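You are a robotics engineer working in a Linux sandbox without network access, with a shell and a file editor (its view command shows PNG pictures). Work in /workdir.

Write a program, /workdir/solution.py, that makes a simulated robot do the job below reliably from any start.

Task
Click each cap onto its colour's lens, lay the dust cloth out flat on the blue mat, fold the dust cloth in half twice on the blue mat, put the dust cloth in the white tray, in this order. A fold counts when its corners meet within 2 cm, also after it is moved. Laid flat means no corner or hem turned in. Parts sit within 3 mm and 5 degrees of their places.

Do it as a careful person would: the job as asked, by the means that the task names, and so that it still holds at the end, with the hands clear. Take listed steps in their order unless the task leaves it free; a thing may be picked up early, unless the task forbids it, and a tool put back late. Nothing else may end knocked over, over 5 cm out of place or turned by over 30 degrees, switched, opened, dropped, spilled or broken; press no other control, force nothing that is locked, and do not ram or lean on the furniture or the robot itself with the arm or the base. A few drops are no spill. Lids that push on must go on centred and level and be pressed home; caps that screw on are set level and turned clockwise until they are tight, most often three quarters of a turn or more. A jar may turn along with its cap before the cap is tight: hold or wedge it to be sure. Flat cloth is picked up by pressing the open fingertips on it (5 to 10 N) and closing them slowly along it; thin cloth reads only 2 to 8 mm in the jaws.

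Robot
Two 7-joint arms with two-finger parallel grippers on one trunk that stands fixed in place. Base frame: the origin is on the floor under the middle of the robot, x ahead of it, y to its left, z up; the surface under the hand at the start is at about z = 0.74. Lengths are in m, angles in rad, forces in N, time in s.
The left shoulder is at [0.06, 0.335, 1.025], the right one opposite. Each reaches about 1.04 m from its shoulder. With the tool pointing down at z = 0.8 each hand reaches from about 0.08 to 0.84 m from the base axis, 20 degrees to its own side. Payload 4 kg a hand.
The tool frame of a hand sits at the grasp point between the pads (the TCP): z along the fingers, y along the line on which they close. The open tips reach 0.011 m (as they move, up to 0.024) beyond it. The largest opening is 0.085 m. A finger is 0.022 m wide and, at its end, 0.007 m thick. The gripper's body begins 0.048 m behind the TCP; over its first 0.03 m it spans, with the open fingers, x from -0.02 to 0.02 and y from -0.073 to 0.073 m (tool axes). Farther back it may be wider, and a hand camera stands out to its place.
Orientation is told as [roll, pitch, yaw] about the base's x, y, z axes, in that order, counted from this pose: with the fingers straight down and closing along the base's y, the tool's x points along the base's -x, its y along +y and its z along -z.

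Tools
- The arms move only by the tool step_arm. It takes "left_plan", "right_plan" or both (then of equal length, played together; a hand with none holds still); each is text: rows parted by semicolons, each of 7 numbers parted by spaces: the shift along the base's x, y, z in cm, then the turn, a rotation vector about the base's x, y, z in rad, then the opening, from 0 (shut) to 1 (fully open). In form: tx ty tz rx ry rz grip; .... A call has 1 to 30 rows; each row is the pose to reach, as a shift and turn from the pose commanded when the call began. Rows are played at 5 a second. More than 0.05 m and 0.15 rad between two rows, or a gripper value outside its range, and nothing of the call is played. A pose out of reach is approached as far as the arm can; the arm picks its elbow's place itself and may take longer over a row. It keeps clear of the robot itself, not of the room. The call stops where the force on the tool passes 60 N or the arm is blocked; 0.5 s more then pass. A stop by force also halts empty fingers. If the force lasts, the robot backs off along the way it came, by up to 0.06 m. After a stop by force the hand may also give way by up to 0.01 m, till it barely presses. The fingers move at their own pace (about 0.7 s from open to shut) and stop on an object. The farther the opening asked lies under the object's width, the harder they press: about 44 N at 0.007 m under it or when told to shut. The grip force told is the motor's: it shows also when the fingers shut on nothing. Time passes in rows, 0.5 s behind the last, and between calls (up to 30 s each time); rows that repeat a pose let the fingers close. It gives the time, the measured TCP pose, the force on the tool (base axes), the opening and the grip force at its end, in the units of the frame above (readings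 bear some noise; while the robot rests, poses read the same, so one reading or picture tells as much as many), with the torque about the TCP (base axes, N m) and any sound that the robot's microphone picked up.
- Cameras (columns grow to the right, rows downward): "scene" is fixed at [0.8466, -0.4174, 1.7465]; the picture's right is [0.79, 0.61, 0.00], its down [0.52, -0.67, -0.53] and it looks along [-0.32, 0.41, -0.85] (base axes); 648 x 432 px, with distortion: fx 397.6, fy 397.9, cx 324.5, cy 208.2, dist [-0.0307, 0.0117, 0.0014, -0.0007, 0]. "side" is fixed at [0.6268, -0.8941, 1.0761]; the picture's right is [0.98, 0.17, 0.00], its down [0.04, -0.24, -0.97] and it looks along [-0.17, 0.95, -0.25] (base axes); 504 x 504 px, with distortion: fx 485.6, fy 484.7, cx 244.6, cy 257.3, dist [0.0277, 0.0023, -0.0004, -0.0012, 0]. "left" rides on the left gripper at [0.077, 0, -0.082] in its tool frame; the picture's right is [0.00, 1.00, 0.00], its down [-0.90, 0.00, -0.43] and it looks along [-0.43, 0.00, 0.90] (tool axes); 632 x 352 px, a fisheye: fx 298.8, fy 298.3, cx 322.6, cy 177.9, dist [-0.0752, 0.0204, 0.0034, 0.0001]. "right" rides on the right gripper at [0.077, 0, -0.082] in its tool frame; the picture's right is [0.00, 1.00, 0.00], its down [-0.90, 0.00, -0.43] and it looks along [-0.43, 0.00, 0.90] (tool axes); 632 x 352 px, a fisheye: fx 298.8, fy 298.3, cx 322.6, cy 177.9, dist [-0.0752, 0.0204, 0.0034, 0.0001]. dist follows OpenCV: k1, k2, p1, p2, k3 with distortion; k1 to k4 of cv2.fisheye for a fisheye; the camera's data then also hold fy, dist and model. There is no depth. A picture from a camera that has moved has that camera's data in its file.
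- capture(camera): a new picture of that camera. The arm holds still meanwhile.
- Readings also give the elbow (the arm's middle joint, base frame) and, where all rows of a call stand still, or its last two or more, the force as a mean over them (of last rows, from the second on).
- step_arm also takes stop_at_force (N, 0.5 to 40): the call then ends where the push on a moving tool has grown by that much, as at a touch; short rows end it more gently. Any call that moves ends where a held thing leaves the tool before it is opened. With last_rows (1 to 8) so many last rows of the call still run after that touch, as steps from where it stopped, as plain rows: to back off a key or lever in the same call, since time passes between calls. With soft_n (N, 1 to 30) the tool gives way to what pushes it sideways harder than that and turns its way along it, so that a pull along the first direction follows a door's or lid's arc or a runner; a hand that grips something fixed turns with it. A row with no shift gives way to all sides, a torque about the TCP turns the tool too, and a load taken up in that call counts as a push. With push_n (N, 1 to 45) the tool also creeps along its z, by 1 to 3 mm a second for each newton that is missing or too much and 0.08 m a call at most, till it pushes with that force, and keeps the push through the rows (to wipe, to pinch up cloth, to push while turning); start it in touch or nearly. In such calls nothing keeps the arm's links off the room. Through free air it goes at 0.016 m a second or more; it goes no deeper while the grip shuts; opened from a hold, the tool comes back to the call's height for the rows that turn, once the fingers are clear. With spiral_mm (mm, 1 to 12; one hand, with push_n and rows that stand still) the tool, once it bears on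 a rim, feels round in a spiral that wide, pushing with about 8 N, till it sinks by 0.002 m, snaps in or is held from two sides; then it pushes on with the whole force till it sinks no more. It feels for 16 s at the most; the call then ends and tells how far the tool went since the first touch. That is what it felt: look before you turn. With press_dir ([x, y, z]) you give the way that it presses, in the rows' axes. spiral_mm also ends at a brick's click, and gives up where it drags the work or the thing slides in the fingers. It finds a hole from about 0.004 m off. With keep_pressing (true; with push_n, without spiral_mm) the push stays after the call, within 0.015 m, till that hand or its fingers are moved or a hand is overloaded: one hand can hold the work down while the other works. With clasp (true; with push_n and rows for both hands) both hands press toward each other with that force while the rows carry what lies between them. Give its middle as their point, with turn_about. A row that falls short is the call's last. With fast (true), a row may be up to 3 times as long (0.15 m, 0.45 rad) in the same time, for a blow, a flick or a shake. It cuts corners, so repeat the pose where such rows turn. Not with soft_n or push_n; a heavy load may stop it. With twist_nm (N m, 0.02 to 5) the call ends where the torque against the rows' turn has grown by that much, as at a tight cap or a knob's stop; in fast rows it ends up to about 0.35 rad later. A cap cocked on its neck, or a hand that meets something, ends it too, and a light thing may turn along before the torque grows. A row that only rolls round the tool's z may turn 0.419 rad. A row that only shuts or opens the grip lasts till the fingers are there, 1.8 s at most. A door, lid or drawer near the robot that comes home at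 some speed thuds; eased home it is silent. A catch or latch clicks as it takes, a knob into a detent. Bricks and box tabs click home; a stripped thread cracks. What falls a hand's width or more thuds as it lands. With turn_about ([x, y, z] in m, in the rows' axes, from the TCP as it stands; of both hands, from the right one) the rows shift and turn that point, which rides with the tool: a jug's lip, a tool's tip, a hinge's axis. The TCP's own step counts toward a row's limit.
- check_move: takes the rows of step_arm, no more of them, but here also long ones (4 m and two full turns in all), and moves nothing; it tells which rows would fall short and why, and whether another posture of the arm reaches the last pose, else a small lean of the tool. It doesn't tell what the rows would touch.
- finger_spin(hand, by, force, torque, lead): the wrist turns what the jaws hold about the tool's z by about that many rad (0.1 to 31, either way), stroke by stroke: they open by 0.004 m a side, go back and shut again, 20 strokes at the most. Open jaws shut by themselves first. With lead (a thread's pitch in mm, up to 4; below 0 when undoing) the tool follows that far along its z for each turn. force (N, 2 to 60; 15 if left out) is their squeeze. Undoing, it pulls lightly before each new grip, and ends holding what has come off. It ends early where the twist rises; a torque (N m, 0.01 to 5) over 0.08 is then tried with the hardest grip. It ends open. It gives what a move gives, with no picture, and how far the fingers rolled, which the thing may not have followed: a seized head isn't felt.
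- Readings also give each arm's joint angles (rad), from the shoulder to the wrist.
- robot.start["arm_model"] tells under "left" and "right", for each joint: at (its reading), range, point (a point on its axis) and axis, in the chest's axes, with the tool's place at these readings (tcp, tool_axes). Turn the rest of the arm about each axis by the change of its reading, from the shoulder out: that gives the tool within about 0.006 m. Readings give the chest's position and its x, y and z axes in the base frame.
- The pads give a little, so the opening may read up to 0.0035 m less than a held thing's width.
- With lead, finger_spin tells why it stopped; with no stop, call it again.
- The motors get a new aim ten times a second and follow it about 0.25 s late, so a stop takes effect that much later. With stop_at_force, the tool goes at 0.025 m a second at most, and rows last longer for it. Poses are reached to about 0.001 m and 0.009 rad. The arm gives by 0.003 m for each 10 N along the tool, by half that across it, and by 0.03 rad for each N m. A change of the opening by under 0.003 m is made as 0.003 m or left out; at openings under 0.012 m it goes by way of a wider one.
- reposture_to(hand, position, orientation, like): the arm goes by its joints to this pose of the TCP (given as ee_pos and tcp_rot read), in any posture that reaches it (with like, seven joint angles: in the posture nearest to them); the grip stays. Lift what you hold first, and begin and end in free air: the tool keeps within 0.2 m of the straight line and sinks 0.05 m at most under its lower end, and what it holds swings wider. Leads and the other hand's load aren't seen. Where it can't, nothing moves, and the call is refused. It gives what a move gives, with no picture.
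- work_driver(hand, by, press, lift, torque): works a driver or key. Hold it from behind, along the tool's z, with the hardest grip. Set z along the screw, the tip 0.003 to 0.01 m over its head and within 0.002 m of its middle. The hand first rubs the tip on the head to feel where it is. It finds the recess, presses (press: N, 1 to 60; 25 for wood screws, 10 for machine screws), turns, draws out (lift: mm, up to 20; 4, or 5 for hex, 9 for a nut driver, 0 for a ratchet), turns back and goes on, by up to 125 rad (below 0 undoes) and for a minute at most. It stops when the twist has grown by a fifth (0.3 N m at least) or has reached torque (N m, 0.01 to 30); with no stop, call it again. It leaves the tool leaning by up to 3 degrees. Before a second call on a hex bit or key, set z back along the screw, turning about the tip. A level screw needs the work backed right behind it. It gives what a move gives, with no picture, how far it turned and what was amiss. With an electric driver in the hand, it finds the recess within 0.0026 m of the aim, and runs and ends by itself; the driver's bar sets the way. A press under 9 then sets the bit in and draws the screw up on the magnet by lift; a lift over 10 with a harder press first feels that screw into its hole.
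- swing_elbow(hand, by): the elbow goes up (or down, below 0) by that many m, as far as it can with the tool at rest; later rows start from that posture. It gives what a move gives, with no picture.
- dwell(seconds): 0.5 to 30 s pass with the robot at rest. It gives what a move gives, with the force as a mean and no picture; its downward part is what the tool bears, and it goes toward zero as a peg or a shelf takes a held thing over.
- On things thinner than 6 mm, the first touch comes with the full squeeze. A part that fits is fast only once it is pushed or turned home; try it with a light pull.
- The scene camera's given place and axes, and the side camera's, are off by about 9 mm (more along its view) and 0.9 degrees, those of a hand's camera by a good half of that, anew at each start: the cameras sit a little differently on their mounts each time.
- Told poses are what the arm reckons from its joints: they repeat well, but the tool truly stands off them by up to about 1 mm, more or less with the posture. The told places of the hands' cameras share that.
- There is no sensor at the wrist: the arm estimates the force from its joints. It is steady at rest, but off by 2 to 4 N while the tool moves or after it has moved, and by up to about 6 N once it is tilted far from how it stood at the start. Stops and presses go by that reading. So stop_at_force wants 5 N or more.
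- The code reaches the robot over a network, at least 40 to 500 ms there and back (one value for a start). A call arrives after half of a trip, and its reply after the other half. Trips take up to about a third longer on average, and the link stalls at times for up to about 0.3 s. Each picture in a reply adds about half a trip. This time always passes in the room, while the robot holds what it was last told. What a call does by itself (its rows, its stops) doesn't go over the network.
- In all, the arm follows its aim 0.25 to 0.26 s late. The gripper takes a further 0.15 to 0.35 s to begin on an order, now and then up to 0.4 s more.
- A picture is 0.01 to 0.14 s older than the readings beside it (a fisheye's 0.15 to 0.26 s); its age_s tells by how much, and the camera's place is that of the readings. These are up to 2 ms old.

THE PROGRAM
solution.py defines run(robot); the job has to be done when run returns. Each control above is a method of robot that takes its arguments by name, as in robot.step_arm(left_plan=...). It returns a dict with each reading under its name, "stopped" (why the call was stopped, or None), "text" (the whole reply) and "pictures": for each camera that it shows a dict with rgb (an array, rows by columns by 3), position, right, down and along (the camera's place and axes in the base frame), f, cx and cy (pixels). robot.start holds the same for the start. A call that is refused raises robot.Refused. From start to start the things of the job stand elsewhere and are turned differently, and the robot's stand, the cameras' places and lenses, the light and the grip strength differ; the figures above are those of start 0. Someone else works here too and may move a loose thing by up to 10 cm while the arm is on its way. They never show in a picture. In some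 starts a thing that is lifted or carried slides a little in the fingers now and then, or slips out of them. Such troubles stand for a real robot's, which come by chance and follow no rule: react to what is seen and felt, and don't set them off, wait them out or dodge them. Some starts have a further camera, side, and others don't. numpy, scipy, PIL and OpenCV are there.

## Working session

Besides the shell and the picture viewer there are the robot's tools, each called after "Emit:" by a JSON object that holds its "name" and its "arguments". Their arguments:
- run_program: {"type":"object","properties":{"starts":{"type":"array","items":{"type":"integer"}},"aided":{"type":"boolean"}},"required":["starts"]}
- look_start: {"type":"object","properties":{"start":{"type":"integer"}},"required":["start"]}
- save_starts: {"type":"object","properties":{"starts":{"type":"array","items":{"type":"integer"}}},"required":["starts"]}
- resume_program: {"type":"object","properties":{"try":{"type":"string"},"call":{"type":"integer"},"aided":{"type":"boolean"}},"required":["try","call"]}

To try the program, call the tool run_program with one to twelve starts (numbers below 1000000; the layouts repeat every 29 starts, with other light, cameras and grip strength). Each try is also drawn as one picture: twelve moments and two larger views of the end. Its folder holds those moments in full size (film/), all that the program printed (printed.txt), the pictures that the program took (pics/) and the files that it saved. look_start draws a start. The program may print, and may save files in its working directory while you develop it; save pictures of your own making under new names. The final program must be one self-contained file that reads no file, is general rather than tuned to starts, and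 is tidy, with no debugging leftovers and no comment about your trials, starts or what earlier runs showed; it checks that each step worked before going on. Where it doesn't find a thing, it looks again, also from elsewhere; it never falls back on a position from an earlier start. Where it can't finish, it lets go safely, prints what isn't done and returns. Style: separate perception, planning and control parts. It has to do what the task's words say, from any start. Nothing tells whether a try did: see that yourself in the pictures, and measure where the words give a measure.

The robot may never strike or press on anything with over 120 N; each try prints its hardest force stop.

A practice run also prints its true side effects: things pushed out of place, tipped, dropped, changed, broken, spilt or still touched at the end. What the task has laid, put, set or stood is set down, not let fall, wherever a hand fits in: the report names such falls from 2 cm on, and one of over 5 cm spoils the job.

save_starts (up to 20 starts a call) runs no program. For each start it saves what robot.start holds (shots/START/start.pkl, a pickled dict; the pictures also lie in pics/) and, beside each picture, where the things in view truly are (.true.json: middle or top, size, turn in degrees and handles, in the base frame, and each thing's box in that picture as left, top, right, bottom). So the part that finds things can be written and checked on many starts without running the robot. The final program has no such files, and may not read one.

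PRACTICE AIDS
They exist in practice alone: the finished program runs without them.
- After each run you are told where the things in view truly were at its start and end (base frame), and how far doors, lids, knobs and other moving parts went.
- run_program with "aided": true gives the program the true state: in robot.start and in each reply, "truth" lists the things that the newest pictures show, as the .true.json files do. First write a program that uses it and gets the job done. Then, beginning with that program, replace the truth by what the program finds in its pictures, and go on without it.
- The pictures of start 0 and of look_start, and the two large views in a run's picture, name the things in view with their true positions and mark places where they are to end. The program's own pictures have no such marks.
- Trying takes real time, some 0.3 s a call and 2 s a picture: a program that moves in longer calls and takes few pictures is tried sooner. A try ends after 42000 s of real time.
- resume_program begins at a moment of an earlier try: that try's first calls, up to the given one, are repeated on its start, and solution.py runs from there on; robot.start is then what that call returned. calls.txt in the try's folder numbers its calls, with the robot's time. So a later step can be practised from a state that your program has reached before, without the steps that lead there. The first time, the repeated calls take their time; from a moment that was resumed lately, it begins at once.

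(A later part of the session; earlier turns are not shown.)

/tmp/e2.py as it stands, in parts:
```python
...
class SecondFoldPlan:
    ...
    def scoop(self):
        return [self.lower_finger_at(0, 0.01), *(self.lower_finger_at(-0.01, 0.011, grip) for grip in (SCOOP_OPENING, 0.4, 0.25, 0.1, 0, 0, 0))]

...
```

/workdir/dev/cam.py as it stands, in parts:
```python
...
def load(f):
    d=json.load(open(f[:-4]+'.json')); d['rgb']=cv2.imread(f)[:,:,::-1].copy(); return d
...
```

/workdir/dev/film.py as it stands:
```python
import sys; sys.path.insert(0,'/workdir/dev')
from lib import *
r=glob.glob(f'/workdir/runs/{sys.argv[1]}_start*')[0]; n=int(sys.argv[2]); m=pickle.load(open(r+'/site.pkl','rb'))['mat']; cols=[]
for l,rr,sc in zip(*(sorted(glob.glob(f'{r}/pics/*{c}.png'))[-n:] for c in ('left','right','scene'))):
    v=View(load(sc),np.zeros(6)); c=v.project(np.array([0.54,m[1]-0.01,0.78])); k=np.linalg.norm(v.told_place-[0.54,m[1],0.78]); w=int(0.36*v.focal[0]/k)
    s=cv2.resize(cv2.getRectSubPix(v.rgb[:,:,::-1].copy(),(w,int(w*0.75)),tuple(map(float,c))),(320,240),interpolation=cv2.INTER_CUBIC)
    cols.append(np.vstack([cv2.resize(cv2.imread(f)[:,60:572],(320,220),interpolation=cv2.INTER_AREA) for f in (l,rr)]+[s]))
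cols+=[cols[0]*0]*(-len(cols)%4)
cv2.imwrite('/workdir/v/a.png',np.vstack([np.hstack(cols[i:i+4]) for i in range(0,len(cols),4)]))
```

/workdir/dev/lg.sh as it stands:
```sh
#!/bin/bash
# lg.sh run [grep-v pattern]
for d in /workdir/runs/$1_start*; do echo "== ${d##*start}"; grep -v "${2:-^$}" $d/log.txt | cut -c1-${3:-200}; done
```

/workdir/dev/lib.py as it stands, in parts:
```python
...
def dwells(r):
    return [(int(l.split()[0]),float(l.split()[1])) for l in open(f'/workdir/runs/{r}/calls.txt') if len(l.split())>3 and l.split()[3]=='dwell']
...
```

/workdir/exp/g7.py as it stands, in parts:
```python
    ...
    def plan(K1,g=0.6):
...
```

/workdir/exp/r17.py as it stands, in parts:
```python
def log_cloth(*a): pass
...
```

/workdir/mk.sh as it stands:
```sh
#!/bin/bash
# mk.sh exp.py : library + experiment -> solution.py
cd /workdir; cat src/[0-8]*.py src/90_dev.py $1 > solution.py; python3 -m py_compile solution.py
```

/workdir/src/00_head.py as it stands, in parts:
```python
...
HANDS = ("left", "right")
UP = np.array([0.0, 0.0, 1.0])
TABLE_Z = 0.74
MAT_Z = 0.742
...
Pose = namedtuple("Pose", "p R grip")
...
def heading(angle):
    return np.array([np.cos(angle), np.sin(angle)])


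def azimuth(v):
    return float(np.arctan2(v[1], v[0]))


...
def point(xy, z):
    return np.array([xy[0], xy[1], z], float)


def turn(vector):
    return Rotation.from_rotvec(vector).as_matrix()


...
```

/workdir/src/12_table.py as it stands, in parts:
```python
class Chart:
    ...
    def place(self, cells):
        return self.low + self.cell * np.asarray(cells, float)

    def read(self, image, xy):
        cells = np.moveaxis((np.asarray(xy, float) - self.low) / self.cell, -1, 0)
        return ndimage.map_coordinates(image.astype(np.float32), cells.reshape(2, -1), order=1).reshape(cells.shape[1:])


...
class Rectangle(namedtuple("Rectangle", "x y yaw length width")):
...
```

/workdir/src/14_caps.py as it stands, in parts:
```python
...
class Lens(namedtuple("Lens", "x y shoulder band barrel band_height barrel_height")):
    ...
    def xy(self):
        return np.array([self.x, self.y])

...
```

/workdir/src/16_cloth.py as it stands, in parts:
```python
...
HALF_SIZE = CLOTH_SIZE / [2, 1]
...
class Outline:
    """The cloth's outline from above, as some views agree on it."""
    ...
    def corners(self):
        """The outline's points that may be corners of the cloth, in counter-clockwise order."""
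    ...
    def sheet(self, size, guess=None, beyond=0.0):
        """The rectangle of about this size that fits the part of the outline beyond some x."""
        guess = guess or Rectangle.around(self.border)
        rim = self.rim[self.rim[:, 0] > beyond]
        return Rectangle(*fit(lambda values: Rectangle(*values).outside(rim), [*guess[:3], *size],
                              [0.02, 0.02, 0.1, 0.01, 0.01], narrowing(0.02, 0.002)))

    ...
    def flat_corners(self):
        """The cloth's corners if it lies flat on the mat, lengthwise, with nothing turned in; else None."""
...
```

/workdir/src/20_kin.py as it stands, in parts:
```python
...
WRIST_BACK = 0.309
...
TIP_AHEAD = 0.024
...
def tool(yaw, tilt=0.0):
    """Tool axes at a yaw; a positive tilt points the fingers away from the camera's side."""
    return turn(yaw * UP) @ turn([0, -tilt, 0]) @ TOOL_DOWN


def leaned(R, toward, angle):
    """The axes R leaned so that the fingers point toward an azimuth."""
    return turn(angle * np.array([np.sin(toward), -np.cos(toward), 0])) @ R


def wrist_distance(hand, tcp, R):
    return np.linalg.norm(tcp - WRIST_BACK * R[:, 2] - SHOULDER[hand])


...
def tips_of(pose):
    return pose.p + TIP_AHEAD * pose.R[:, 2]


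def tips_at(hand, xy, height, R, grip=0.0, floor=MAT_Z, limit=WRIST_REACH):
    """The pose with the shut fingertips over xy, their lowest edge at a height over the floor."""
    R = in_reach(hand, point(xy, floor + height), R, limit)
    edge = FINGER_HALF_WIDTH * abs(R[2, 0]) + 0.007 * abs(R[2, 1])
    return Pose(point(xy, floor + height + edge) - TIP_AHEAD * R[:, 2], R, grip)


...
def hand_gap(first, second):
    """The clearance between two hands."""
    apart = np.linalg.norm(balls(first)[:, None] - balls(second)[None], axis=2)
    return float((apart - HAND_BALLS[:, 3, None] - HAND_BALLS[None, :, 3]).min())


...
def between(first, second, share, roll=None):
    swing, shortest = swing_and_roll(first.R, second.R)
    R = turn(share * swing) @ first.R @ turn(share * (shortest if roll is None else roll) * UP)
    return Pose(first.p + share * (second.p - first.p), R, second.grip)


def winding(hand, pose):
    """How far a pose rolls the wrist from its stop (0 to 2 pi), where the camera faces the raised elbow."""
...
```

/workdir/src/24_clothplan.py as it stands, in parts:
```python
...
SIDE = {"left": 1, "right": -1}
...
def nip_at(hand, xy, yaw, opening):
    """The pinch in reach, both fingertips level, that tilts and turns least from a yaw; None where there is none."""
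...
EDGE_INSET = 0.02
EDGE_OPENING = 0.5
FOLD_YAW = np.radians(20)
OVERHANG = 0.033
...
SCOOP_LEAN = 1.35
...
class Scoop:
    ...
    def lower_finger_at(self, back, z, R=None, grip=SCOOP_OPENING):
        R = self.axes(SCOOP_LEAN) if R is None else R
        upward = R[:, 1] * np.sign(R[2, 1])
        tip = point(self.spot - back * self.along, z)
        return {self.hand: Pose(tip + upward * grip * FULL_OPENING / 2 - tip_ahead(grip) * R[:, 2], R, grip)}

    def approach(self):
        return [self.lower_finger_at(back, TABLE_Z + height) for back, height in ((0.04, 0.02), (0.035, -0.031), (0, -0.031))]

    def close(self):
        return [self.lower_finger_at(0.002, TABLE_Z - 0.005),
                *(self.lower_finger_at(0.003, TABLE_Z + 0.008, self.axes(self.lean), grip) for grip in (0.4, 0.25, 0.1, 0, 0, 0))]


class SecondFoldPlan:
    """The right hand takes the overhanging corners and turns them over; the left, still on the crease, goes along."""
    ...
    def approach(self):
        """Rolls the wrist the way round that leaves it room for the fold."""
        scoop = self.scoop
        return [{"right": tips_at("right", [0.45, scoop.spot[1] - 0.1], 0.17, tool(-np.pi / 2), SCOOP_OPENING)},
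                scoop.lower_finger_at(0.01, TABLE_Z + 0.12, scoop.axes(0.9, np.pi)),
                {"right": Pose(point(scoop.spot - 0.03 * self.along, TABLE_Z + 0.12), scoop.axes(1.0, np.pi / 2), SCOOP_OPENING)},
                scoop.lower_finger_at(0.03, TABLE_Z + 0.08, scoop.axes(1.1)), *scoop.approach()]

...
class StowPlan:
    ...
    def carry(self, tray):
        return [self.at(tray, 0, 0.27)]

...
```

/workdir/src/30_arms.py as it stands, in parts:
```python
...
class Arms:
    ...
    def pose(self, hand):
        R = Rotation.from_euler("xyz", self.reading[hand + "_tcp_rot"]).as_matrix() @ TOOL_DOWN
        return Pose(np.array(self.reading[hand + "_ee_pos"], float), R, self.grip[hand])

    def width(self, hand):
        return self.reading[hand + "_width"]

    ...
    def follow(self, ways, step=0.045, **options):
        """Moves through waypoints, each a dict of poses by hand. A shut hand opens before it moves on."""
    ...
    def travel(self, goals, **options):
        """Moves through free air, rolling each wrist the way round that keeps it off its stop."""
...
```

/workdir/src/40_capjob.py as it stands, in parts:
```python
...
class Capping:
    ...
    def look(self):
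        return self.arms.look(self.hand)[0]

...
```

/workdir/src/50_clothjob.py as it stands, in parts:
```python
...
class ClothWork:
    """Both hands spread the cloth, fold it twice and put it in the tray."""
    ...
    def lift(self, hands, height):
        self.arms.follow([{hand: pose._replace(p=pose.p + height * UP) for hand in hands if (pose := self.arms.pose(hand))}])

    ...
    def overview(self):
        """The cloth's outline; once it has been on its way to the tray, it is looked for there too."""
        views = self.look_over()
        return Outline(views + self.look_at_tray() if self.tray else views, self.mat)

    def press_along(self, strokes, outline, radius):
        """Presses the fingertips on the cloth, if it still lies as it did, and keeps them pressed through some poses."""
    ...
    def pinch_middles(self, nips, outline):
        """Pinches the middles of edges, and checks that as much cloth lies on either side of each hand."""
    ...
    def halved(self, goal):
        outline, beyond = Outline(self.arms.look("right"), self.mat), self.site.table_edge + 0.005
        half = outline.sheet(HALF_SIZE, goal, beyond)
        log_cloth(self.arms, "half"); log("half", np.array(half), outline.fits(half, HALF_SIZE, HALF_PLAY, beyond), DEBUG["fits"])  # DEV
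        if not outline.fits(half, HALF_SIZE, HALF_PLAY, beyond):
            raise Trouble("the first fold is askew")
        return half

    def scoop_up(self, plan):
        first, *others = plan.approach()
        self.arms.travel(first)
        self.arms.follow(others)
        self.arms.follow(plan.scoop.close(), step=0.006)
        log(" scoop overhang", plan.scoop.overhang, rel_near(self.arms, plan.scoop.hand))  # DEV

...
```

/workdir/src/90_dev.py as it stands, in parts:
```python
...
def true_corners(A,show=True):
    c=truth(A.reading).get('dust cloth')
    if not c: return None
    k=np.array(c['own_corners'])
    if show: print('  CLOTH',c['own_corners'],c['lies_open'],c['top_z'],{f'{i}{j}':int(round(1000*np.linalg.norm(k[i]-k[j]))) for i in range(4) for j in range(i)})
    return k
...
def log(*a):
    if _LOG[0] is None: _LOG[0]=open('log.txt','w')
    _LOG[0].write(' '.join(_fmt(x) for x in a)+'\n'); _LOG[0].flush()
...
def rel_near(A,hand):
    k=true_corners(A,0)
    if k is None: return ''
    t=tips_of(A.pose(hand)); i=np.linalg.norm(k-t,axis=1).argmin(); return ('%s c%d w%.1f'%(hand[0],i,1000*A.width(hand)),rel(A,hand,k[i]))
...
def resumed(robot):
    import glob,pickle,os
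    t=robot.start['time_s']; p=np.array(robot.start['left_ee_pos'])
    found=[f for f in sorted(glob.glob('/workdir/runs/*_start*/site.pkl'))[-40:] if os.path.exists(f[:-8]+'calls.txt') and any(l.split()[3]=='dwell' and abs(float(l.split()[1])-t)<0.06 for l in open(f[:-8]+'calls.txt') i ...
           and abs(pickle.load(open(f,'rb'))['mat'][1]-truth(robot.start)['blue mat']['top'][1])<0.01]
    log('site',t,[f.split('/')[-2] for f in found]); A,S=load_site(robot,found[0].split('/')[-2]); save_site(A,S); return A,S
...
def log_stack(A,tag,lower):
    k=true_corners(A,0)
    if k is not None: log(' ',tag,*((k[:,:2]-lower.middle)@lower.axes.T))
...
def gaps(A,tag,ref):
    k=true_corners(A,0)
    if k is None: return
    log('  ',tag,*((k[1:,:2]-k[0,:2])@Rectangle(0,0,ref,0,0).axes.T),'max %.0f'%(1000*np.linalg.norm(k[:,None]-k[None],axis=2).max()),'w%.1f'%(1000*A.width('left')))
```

```bash
cd /workdir && grep -n "CLOTH overview" runs/122_start26/log.txt runs/122_start3/log.txt runs/122_start20/log.txt runs/122_start23/log.txt | cut -c1-75 | grep -v " t4[2-9]" ; python3 -c "
import pickle; print(pickle.load(open('runs/122_start26/site.pkl','rb'))['mat'])"; cat > exp/s4.py <<'E'
class FirstFoldPlan:
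    def __init__(self, corners, mat, table_edge):
        near_right, far_right, far_left, near_left = corners
        self.nips = {}
        for hand, near, far in (("left", near_left, far_left), ("right", near_right, far_right)):
            yaw = azimuth(far - near) + SIDE[hand] * np.pi / 2
            self.nips[hand] = nip_at(hand, (near + far) / 2 - EDGE_INSET * heading(yaw), yaw, EDGE_OPENING)
        self.half_span = np.linalg.norm(self.nips["left"].xy - self.nips["right"].xy) / 2 - 0.001
        self.start = np.mean(corners, 0)
        self.goal = half_goal(mat, table_edge)

    def both(self, middle, height, lean, yaw=np.pi / 2, grip=0.0):
        return {hand: tips_at(hand, middle + SIDE[hand] * self.half_span * heading(yaw + np.pi / 2), height,
                              leaned(tool(yaw + SIDE[hand] * np.pi / 2), yaw, lean), grip) for hand in HANDS}

    def crease(self, short):
        return self.goal.middle + [0, short + 0.0235 - HALF_SIZE[0] / 2]

    def hang(self):
        return [self.both(self.start + share * (self.crease(0.2) - self.start), 0.21, 0.25 * share, share * np.pi / 2)
                for share in np.linspace(0, 1, 7)]

    def lay(self):
        return [self.both(self.crease(short), height, lean) for short, height, lean in ((0.2, 0.19, 0.25), (0.17, 0.14, 0.25), (0.056, 0.04, 0.3), (0, 0.01, 0.45))]

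    def release(self):
        return [self.both(self.crease(-0.025), 0.05, 0.45, grip=0.3)]
def half_goal(mat,edge):
    return Rectangle(edge-OVERHANG+HALF_SIZE[1]/2,np.clip(-0.02,mat.y-0.1,mat.y+0.1),0,*HALF_SIZE[::-1])
def run(robot):
    A,S=resumed(robot); W=ClothWork(A,S)
    try:
        outline=Outline(A.look(*HANDS),S.mat); plan=FirstFoldPlan(outline.flat_corners(),S.mat,S.table_edge)
        W.pinch_middles(plan.nips,outline)
        W.carry(plan.hang(),0.03); A.look('scene'); log_cloth(A,'hang')
        W.carry(plan.lay(),0.025); A.look('scene'); log_cloth(A,'laid')
        A.follow(plan.release(),step=0.03)
        outline=W.overview(); log(true_corners(A,0),np.array(plan.goal))
        half=outline.sheet(HALF_SIZE[::-1],plan.goal,S.table_edge+0.005); log('half',np.array(half))
    except Exception as t:
        import traceback; log('CRASH',traceback.format_exc()[-300:])
E
./mk.sh exp/s4.py; cd dev; python3 -c "
from lib import *
for r in ('134_start26','135_start3','136_start20','137_start23'): print(r,dwells(r)[-10:-4])"
```

```text
runs/122_start26/log.txt:54: CLOTH overview t271 [485 -102 743] [642 -56 74
runs/122_start26/log.txt:62: CLOTH overview t325 [891 -96 743] [891 194 743
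runs/122_start26/log.txt:65: CLOTH overview t340 [854 -95 743] [853 199 743
runs/122_start3/log.txt:38: CLOTH overview t203 [510 -122 743] [657 -49 743
runs/122_start3/log.txt:46: CLOTH overview t257 [889 -143 745] [891 145 743
runs/122_start3/log.txt:49: CLOTH overview t271 [851 -144 743] [856 147 743
runs/122_start3/log.txt:60: CLOTH overview t347 [510 -129 744] [506 -130 74
runs/122_start20/log.txt:37: CLOTH overview t299 [486 -178 743] [635 -114 7
runs/122_start20/log.txt:45: CLOTH overview t360 [894 -138 743] [909 141 74
runs/122_start20/log.txt:48: CLOTH overview t379 [853 -135 743] [852 154 74
runs/122_start20/log.txt:51: CLOTH overview t399 [894 -134 743] [890 165 74
runs/122_start23/log.txt:44: CLOTH overview t292 [587 -256 743] [718 -159 7
runs/122_start23/log.txt:52: CLOTH overview t351 [885 -169 745] [894 120 74
runs/122_start23/log.txt:55: CLOTH overview t366 [849 -169 743] [854 121 74
(np.float64(0.6749494125350025), np.float64(0.08899032237802307), np.float64(-0.0001515337371446224), np.float64(0.4572358079617192), np.float64(0.4927997988853873))
134_start26 [(222, 325.3), (231, 340.2), (236, 347.2), (241, 356.0), (249, 371.5), (250, 372.6)]
135_start3 [(170, 256.9), (179, 271.0), (184, 277.1), (189, 283.0), (197, 298.4), (198, 299.5)]
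136_start20 [(188, 379.0), (197, 399.2), (202, 407.0), (207, 417.3), (215, 435.5), (216, 437.0)]
137_start23 [(202, 350.7), (211, 366.5), (216, 375.0), (221, 385.4), (229, 403.5), (230, 404.9)]
```

Emit:
{"name": "resume_program", "arguments": {"try": "135_start3", "call": 179, "aided": true}}

```text
start 3: the program ran to its end; ended at 306 s after 25 calls; force stops 0; side effects: none; picture: runs/138_start3/film.png
truly, at the start (base frame, m): purple lens cap middle [0.68, -0.404, 0.746], turned -147.0 degrees; red lens cap middle [0.59, -0.352, 0.746], turned 109.0 degrees; yellow lens cap middle [0.658, -0.336, 0.746], turned -20.0 degrees; green lens cap middle [0.749, -0.363, 0.746], turned -108.0 degrees; blue lens cap middle [0.487, -0.395, 0.746], turned -19.0 degrees; dust cloth middle [0.631, 0.083, 0.751], its own corners [[0.51, -0.122, 0.743], [0.657, -0.049, 0.743], [0.758, 0.28, 0.761], [0.627, 0.211, 0.743]], 38% lying open; blue mat top [0.675, 0.04, 0.742], turned -90.0 degrees; white tray top [0.673, 0.436, 0.744], turned -91.0 degrees; chamber cover middle [0.58, -0.52, 0.757], turned -90.0 degrees; scrap tray middle [0.72, -0.52, 0.751], turned -90.0 degrees
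truly, at the end (base frame, m): purple lens cap middle [0.503, -0.27, 0.776], turned -118.0 degrees; red lens cap middle [0.555, -0.27, 0.782], turned 125.0 degrees; yellow lens cap middle [0.611, -0.27, 0.79], turned 26.0 degrees; green lens cap middle [0.67, -0.27, 0.778], turned -92.0 degrees; blue lens cap middle [0.733, -0.27, 0.786], turned 50.0 degrees; dust cloth middle [0.548, -0.016, 0.744], its own corners [[0.694, 0.082, 0.744], [0.409, 0.079, 0.728], [0.412, 0.017, 0.724], [0.684, 0.081, 0.743]], 51% lying open; blue mat top [0.675, 0.04, 0.742], turned -90.0 degrees; white tray top [0.673, 0.436, 0.744], turned -91.0 degrees; white tray middle [0.673, 0.436, 0.755], turned -91.0 degrees
```

```bash
cd /workdir && dev/lg.sh 138 "^site" 330
```

```text
== 3
 pinch 0.000 ((l c1 w2.7 [-15.7 -178 18.4]) (r c3 w2.7 [-24 -174 17.7]))
 off left 0.0032 (0.1778 -0.1713)
 off right 0.0006 (0.1747 -0.1735)
 CLOTH hang t293 [702 110 781] [408 100 776] 21:14 30:20 open 0.09 top 0.969
 CLOTH laid t298 [694 82 744] [408 79 728] 21:62 30:10 open 0.49 top 0.769
  STEP t=304.6  (GAP 0.002) l [0.6149, 0.2007, 1.0691] F[0.4, 0.9, 0.4] w0.0848 | r [0.6152, -0.1199, 1.0696] F[-0.1, 0.3, -0.9] w0.0853
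 CLOTH overview t306 [694 82 744] [409 79 728] 21:62 30:10 open 0.51 top 0.759
[694 82 744 409 79 728 412 17.0 724 684 81 743] [548 -20.0 0.0 298 199]
half [548 -17.5 3.2 298 190]
```

```bash
cd /workdir && python3 - <<'E'
s=open('exp/s4.py').read()
s=s[:s.index('def half_goal')].replace('self.crease(0.2) - self.start','self.crease(0.25) - self.start').replace('((0.2, 0.19, 0.25), (0.17, 0.14, 0.25)','((0.25, 0.19, 0.25), (0.24, 0.14, 0.25)')
s+='''
def half_goal(mat,edge):
    return Rectangle(mat.x-mat.length/2+0.005+HALF_SIZE[1]/2,np.clip(-0.07,mat.y-0.07,mat.y),0,*HALF_SIZE[::-1])
def to_edge(half,goal):
    places=[Rectangle(*np.average([half,goal],0,[1-share,share])) for share in (0,0,*np.linspace(0,1,8),1)]
    return {hand:[tips_at(hand,place.middle+[-0.085,SIDE[hand]*0.07]@place.axes,0.002,leaned(tool(place.yaw-SIDE[hand]*np.pi/2),place.yaw-SIDE[hand]*np.pi/2,0.3),0) for place in places] for hand in HANDS}
class Scoop2(Scoop):
    def axes(self,lean,roll=0.0):
        return leaned(turn(-0.12*SIDE[self.hand]*UP)@leaned(tool(-SIDE[self.hand]*np.pi/2),0,SCOOP_LEAN),0,lean-SCOOP_LEAN)
def scoops(goal,edge):
    return {'left':Scoop2('left',goal.corners[3]-[0,0.02],0,edge),'right':Scoop2('right',goal.corners[0]+[0,0.028],0,edge)}
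def merge(*ways): return [{k:v for w in row for k,v in w.items()} for row in zip(*ways)]
def run(robot):
    A,S=resumed(robot); W=ClothWork(A,S)
    try:
        outline=Outline(A.look(*HANDS),S.mat); plan=FirstFoldPlan(outline.flat_corners(),S.mat,S.table_edge)
        W.pinch_middles(plan.nips,outline)
        W.carry(plan.hang(),0.03)
        W.carry(plan.lay(),0.025)
        A.follow(plan.release(),step=0.03)
        outline=W.overview(); log(true_corners(A,0),np.array(plan.goal))
        half=outline.sheet(HALF_SIZE[::-1],plan.goal); log('half',np.array(half))
        goal=Rectangle(S.table_edge-OVERHANG+HALF_SIZE[1]/2,np.clip(0,half.y-0.04,half.y+0.04),0,*HALF_SIZE[::-1])
        W.press_along(to_edge(half,goal),outline,0.15); W.lift(HANDS,0.08); A.look('left','right'); log(true_corners(A,0),np.array(goal))
        sc=scoops(goal,S.table_edge)
        A.travel(merge(*[[s.lower_finger_at(0.03,TABLE_Z+0.1,s.axes(0.8))] for s in sc.values()])[0])
        A.follow(merge(*[s.approach() for s in sc.values()])); A.look('left','right')
        A.follow(merge(*[s.close() for s in sc.values()]),step=0.006); A.look('left','right','scene'); log(rel_near(A,'left'),A.width('right'),true_corners(A,0))
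    except Exception as t:
        import traceback; log('CRASH',traceback.format_exc()[-300:])
'''
open('exp/s4.py','w').write(s)
E
./mk.sh exp/s4.py; cd dev; cat > t3.py <<'E'
from lib import *
src=open('/workdir/exp/s4.py').read(); exec(src)
goal=Rectangle(0.548,0,0,.298,.199); st=to_edge(goal,goal); print('drag gap',hand_gap(st['left'][0],st['right'][0]),[round(winding(h,st[h][0]),2) for h in HANDS])
sc=scoops(goal,0.432)
for w in merge(*[[s.lower_finger_at(0.03,TABLE_Z+0.1,s.axes(0.8))]+s.approach() for s in sc.values()]): print(round(hand_gap(*w.values()),3),[round(winding(h,w[h]),2) for h in HANDS],np.round(w['left'].p-WRIST_BACK*w['left'].R[:,2],2))
E
python3 t3.py
```

```text
drag gap 0.09077249625519054 [1.73, 4.55]
0.048 [4.82, 1.43] [0.18 0.12 1.09]
0.048 [4.06, 2.19] [0.07 0.12 0.86]
0.048 [4.03, 2.22] [0.07 0.12 0.81]
0.048 [4.09, 2.17] [0.11 0.12 0.81]
```

Emit:
{"name": "resume_program", "arguments": {"try": "138_start3", "call": 179, "aided": true}}

```text
start 3: the program ran to its end; ended at 328 s after 33 calls; force stops 0; side effects: none; picture: runs/139_start3/film.png
truly, at the start (base frame, m): purple lens cap middle [0.68, -0.404, 0.746], turned -147.0 degrees; red lens cap middle [0.59, -0.352, 0.746], turned 109.0 degrees; yellow lens cap middle [0.658, -0.336, 0.746], turned -20.0 degrees; green lens cap middle [0.749, -0.363, 0.746], turned -108.0 degrees; blue lens cap middle [0.487, -0.395, 0.746], turned -19.0 degrees; dust cloth middle [0.631, 0.083, 0.751], its own corners [[0.51, -0.122, 0.743], [0.657, -0.049, 0.743], [0.758, 0.28, 0.761], [0.627, 0.211, 0.743]], 38% lying open; blue mat top [0.675, 0.04, 0.742], turned -90.0 degrees; white tray top [0.673, 0.436, 0.744], turned -91.0 degrees; chamber cover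 middle [0.58, -0.52, 0.757], turned -90.0 degrees; scrap tray middle [0.72, -0.52, 0.751], turned -90.0 degrees
truly, at the end (base frame, m): purple lens cap middle [0.503, -0.27, 0.776], turned -118.0 degrees; red lens cap middle [0.555, -0.27, 0.782], turned 125.0 degrees; yellow lens cap middle [0.611, -0.27, 0.79], turned 26.0 degrees; green lens cap middle [0.67, -0.27, 0.778], turned -92.0 degrees; blue lens cap middle [0.733, -0.27, 0.786], turned 50.0 degrees; dust cloth middle [0.549, -0.002, 0.742], its own corners [[0.702, 0.087, 0.744], [0.41, 0.095, 0.731], [0.408, 0.095, 0.724], [0.697, 0.092, 0.743]], 52% lying open; blue mat top [0.675, 0.04, 0.742], turned -90.0 degrees; white tray top [0.673, 0.436, 0.744], turned -91.0 degrees
```

```bash
cd /workdir && dev/lg.sh 139 "^site\|pinch\|off " 400
```

```text
== 3
  STEP t=305.8  (GAP 0.007) l [0.6156, 0.1986, 1.0712] F[0.9, 0.9, 0.1] w0.0853 | r [0.6158, -0.1204, 1.0698] F[-0.2, -0.6, 0.5] w0.0853
 CLOTH overview t307 [757 64 743] [461 75 744] 21:5 30:8 open 0.54 top 0.757
[757 64 743 461 75 744 456 74 743 751 70 743] [600 -30 0.0 298 199]
half [604 -23 -21 300 194]
[702 87 744 410 95 731 408 95 724 697 92 743] [548 0.0 0.0 298 199]
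  STEP t=328.1  (left hand out of reach, approached as far as the arm can: row 1 (row 1: joint 4 at its end (1 is at the shoulder); short by 0.018 m and 0.105 rad) right hand out of reach, approached as far as the arm can: row 1 (row 1: joint 4 at its end (1 is at the shoulder); short by 0.008 m and 0.052 rad)) l [0.3958, 0.0804, 0.8679] F[3.0, -3.1, -0.1] w0.0516 | r [0.392, -0.0724, 0.8593] F[0.
CRASH 'right')
    ~~~~~~~~^^^^^^^^^^^^^^^^^^^^^^^^^^^^^^^^^^^^^^^^^^^^^
  File "solution.py", line 1285, in follow
    self.play(rows, **options)
    ~~~~~~~~~^^^^^^^^^^^^^^^^^
  File "solution.py", line 1268, in play
    raise Trouble("an arm could not go on")
<run_path>.Trouble: an arm could not go on
```

```bash
cd /workdir && grep dwell runs/139_start3/calls.txt | tail -1; python3 - <<'E'
s=open('exp/s4.py').read()
lib=s[:s.index('def run(robot)')].replace('-0.12*SIDE','-0.06*SIDE')
lib+='''
def scoop_both(A,goal,edge):
    sc=scoops(goal,edge)
    A.travel(merge(*[[s.lower_finger_at(-0.12,TABLE_Z+0.1,s.axes(0.7))] for s in sc.values()])[0])
    A.follow(merge(*[[s.lower_finger_at(-0.1,TABLE_Z+0.07,s.axes(1.35)),*s.approach()] for s in sc.values()]))
    A.follow(merge(*[s.close() for s in sc.values()]),step=0.006); A.look('left','right','scene'); log(rel_near(A,'left'),A.width('right'),true_corners(A,0))
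    return sc
class Both:
    def __init__(self,A,sc):
        self.sc=sc; self.y={h:tips_of(A.pose(h))[1]-SIDE[h]*0.001 for h in HANDS}
    def at(self,x,h,lean,grip=0,dy=0):
        return {k:tips_at(k,[x,self.y[k]+dy],h,s.axes(lean),grip) for k,s in self.sc.items()}
def low_corners(A):
    k=true_corners(A,0); return k[[0,3],:2].mean(0)
'''
open('exp/s4lib.py','w').write(lib)
open('exp/s5_.py','w').write('''
def run(robot):
    A,S=resumed(robot); W=ClothWork(A,S)
    try:
        goal=Rectangle(S.table_edge-OVERHANG+HALF_SIZE[1]/2,0,0,*HALF_SIZE[::-1])
        B=Both(A,scoop_both(A,goal,S.table_edge)); at=B.at
        def st(tag): A.look('left','right','scene'); log(tag,true_corners(A,0))
        A.follow([at(0.43,0.03,1.35),at(0.48,0.12,1.1),at(0.5,0.22,0.7),at(0.46,0.32,0.3)],step=0.03); st('hang')
        A.follow([at(0.45,0.29,0.3),at(0.47,0.25,0.3),at(0.62,0.16,0.2)],step=0.025); st('laid')
        x,y=low_corners(A); dy=y-B.y['left']-0.02
        A.follow([at(x+0.169,0.10,0.3,0,dy)],step=0.02); st('turn')
        A.follow([at(x+0.121,0.075,0.5,0,dy),at(x+0.067,0.048,0.65,0,dy)],step=0.02); st('back')
        x,y=low_corners(A); dy=y-B.y['left']-0.02
        A.follow([at(x+0.03,0.028,0.7,0,dy),at(x+0.019,0.012,0.7,0,dy)],step=0.015); st('landed')
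        A.follow([at(x+0.007,0.06,0.7,0.25,dy)],step=0.03); st('up'); gaps(A,'END',0)
    except Exception as t:
        import traceback; log('CRASH',traceback.format_exc()[-300:])
''')
E
cat exp/s4lib.py exp/s5_.py > exp/s5.py; ./mk.sh exp/s5.py; cd dev; cat > t3.py <<'E'
from lib import *
exec(open('/workdir/exp/s4lib.py').read())
goal=Rectangle(0.548,0,0,.298,.199)
sc=scoops(goal,0.432)
ws=merge(*[[s.lower_finger_at(-0.12,TABLE_Z+0.1,s.axes(0.7)),s.lower_finger_at(-0.1,TABLE_Z+0.07,s.axes(1.35))]+s.approach() for s in sc.values()])
for a,b in zip(ws,ws[1:]): print(round(hand_gap(*b.values()),3),round(min(wrist_distance('left',*between(a['left'],b['left'],t)[:2]) for t in np.linspace(0,1,9)),3))
E
python3 t3.py
```

```text
208 322.4 s dwell
0.034 0.299
0.034 0.286
0.034 0.29
0.034 0.323
```

Emit:
{"name": "resume_program", "arguments": {"try": "139_start3", "call": 208, "aided": true}}

```text
start 3: the program ran to its end; ended at 322 s after 0 calls; force stops 0; side effects: none; picture: runs/140_start3/film.png
truly, at the start (base frame, m): purple lens cap middle [0.68, -0.404, 0.746], turned -147.0 degrees; red lens cap middle [0.59, -0.352, 0.746], turned 109.0 degrees; yellow lens cap middle [0.658, -0.336, 0.746], turned -20.0 degrees; green lens cap middle [0.749, -0.363, 0.746], turned -108.0 degrees; blue lens cap middle [0.487, -0.395, 0.746], turned -19.0 degrees; dust cloth middle [0.631, 0.083, 0.751], its own corners [[0.51, -0.122, 0.743], [0.657, -0.049, 0.743], [0.758, 0.28, 0.761], [0.627, 0.211, 0.743]], 38% lying open; blue mat top [0.675, 0.04, 0.742], turned -90.0 degrees; white tray top [0.673, 0.436, 0.744], turned -91.0 degrees; chamber cover middle [0.58, -0.52, 0.757], turned -90.0 degrees; scrap tray middle [0.72, -0.52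, 0.751], turned -90.0 degrees
truly, at the end (base frame, m): purple lens cap middle [0.503, -0.27, 0.776], turned -118.0 degrees; red lens cap middle [0.555, -0.27, 0.782], turned 125.0 degrees; yellow lens cap middle [0.611, -0.27, 0.79], turned 26.0 degrees; green lens cap middle [0.67, -0.27, 0.778], turned -92.0 degrees; blue lens cap middle [0.733, -0.27, 0.786], turned 50.0 degrees; dust cloth middle [0.549, -0.002, 0.742], its own corners [[0.702, 0.087, 0.744], [0.41, 0.095, 0.731], [0.408, 0.095, 0.724], [0.697, 0.092, 0.743]], 52% lying open; blue mat top [0.675, 0.04, 0.742], turned -90.0 degrees; white tray top [0.673, 0.436, 0.744], turned -91.0 degrees; white tray middle [0.673, 0.436, 0.755], turned -91.0 degrees
```

```bash
cd /workdir && dev/lg.sh 140 "^site\|pinch\|off " 400
```

```text
== 3
CRASH ^^^^^^^^^^^^^^^^^^^^^^^^^^^^^^^^^^^^^^^^^^^^^^^^^^^^^^^
               for hand, goal in goals.items()}, **options)
               ^^^^^^^^^^^^^^^^^^^^^^^^^^^^^^^^^^^^^^^^^^^^
  File "solution.py", line 1258, in play
    raise Trouble("the hands would meet")
<run_path>.Trouble: the hands would meet
```

```bash
cd /workdir && cat > exp/s6.py <<'E'
def half_goal(S):
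    o=np.array([S.table_edge-OVERHANG,min(0.15,S.mat.y+0.17)]); return Rectangle(*(o+HALF_SIZE*[0.5,-0.5]@Rectangle(0,0,FOLD_YAW,0,0).axes),FOLD_YAW,*HALF_SIZE)
def run(robot):
    A,S=resumed(robot); W=ClothWork(A,S)
    try:
        half=W.halved(half_goal(S)); plan=SecondFoldPlan(half,S.table_edge); W.scoop_up(plan)
        held={h:tips_of(A.pose(h))[:2] for h in HANDS}; way=held['left']-held['right']; yaw0=half.yaw-0.05
        rel_=way@Rectangle(0,0,yaw0,0,0).axes.T; log('rel',rel_)
        spots={'right':np.array([0.019,-0.0125]),'left':np.array([0.019-0.003,-0.0125])+rel_}
        start=Rectangle(*(held['right']-spots['right']@Rectangle(0,0,yaw0,0,0).axes),yaw0,0,0)
        def at(F,back,h,roll,lean,grip=0):
            R=turn((F.yaw-yaw0)*UP)@plan.scoop.axes(lean,roll); xy={k:F.middle+(spots[k]-[0,back])@F.axes for k in HANDS}
            return {'right':Pose(point(xy['right'],MAT_Z+0.003+h)-TIP_AHEAD*R[:,2],R,grip),
                    'left':tips_at('left',xy['left'],h-0.008*np.sin(roll),leaned(leaned(tool(F.yaw+np.pi/2),F.yaw,-0.45),F.yaw+np.pi/2,0.45*roll),grip)}
        F=Rectangle(0.465,min(0.15,S.mat.y+0.17),0.2,0,0); mix=lambda s:Rectangle(*np.average([start,F],0,[1-s,s]))
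        def st(tag,G=F): A.look('left','right','scene'); log_stack(A,tag,G)
        A.follow([at(start,0.005,0.04,0.3,1.35),at(mix(0.5),0.03,0.12,0.9,1.25),at(F,0.03,0.22,1.4,1.1),at(F,-0.03,0.31,1.57,1.1)],step=0.03); st('hang')
        A.follow([at(F,-0.04,0.28,1.57,1.1),at(F,-0.02,0.245,1.6,1.1),at(F,0.12,0.15,1.7,1.1)],step=0.025); st('laid')
        k=true_corners(A,0); G=Rectangle(*k[[0,3],:2].mean(0),F.yaw,0,0)
        A.follow([at(G,0.155,0.10,1.5,1.1)],step=0.02); st('turn',G)
        A.follow([at(G,0.102,0.073,0.9,1.0),at(G,0.048,0.047,0.4,0.9)],step=0.02); st('back',G)
        A.follow([at(G,0.008,0.028,0.1,0.8),at(G,0,0.014,0,0.75)],step=0.015); st('landed',G)
        P=at(G,0,0.014,0,0.75); r=P['right']
        A.follow([{'right':Pose(r.p+point(-0.015*G.axes[0],0.05),r.R,0.25)}],step=0.03); st('r up',G)
        A.follow([{"left":tips_at("left",tips_of(P['left'])[:2]+0.025*G.axes[0],0.05,P['left'].R,0.3)}],step=0.015); st('l up',G); gaps(A,'END',G.yaw)
    except Exception as t:
        import traceback; log('CRASH',traceback.format_exc()[-300:])
E
./mk.sh exp/s6.py && echo ok
```

```text
ok
```

Emit:
{"name": "resume_program", "arguments": {"try": "135_start3", "call": 197, "aided": true}}

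```text
start 3: the program ran to its end; ended at 345 s after 41 calls; force stops 0; side effects: none; picture: runs/141_start3/film.png
truly, at the start (base frame, m): purple lens cap middle [0.68, -0.404, 0.746], turned -147.0 degrees; red lens cap middle [0.59, -0.352, 0.746], turned 109.0 degrees; yellow lens cap middle [0.658, -0.336, 0.746], turned -20.0 degrees; green lens cap middle [0.749, -0.363, 0.746], turned -108.0 degrees; blue lens cap middle [0.487, -0.395, 0.746], turned -19.0 degrees; dust cloth middle [0.631, 0.083, 0.751], its own corners [[0.51, -0.122, 0.743], [0.657, -0.049, 0.743], [0.758, 0.28, 0.761], [0.627, 0.211, 0.743]], 38% lying open; blue mat top [0.675, 0.04, 0.742], turned -90.0 degrees; white tray top [0.673, 0.436, 0.744], turned -91.0 degrees; chamber cover middle [0.58, -0.52, 0.757], turned -90.0 degrees; scrap tray middle [0.72, -0.52, 0.751], turned -90.0 degrees
truly, at the end (base frame, m): purple lens cap middle [0.503, -0.27, 0.776], turned -118.0 degrees; red lens cap middle [0.555, -0.27, 0.782], turned 125.0 degrees; yellow lens cap middle [0.611, -0.27, 0.79], turned 26.0 degrees; green lens cap middle [0.67, -0.27, 0.778], turned -92.0 degrees; blue lens cap middle [0.733, -0.27, 0.786], turned 50.0 degrees; dust cloth middle [0.599, 0.083, 0.748], its own corners [[0.489, 0.126, 0.743], [0.497, 0.14, 0.745], [0.496, 0.14, 0.748], [0.522, 0.091, 0.743]], 28% lying open; blue mat top [0.675, 0.04, 0.742], turned -90.0 degrees; white tray top [0.673, 0.436, 0.744], turned -91.0 degrees; white tray middle [0.673, 0.436, 0.755], turned -91.0 degrees; green patch plug middle [1.137, 0.181, 0.746], turned 90.0 degrees; green patch plug middle [1.137, 0.141, 0.746], turned 90.0 degrees; orange patch plug middle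 [1.137, 0.219, 0.746], turned 90.0 degrees; red patch plug middle [1.137, 0.103, 0.746], turned 90.0 degrees
```

```bash
cd /workdir && dev/lg.sh 141 "^site\|CLOTH\|^half" 400; python3 dev/film.py 141 7
```

```text
== 3
 scoop overhang 0.0332 (r c1 w2.4 [-12.3 0.1 -19.0])
rel [162 -1.7]
  hang [-2.7 6.7] [10.4 16.3] [8.3 15.7] [-2.8 -3.5]
  laid [27 -2.4] [9.3 -136] [7.1 -136] [27 -42]
  turn [-5.0 -9.7] [9.1 -167] [6.9 -167] [7.6 -48]
  back [-4.8 -8.7] [5.5 -49] [5.5 -49] [6.6 -48]
  landed [-10.3 -5.6] [3.8 -1.3] [4.2 0.7] [16.1 -47]
  r up [-8.4 -6.0] [2.3 6.2] [1.3 6.4] [17.0 -47]
  l up [-8.4 -6.0] [2.3 6.2] [1.3 6.4] [17.0 -47]
   END [10.6 12.1] [9.6 12.3] [25 -41] max 56 w25.1
```

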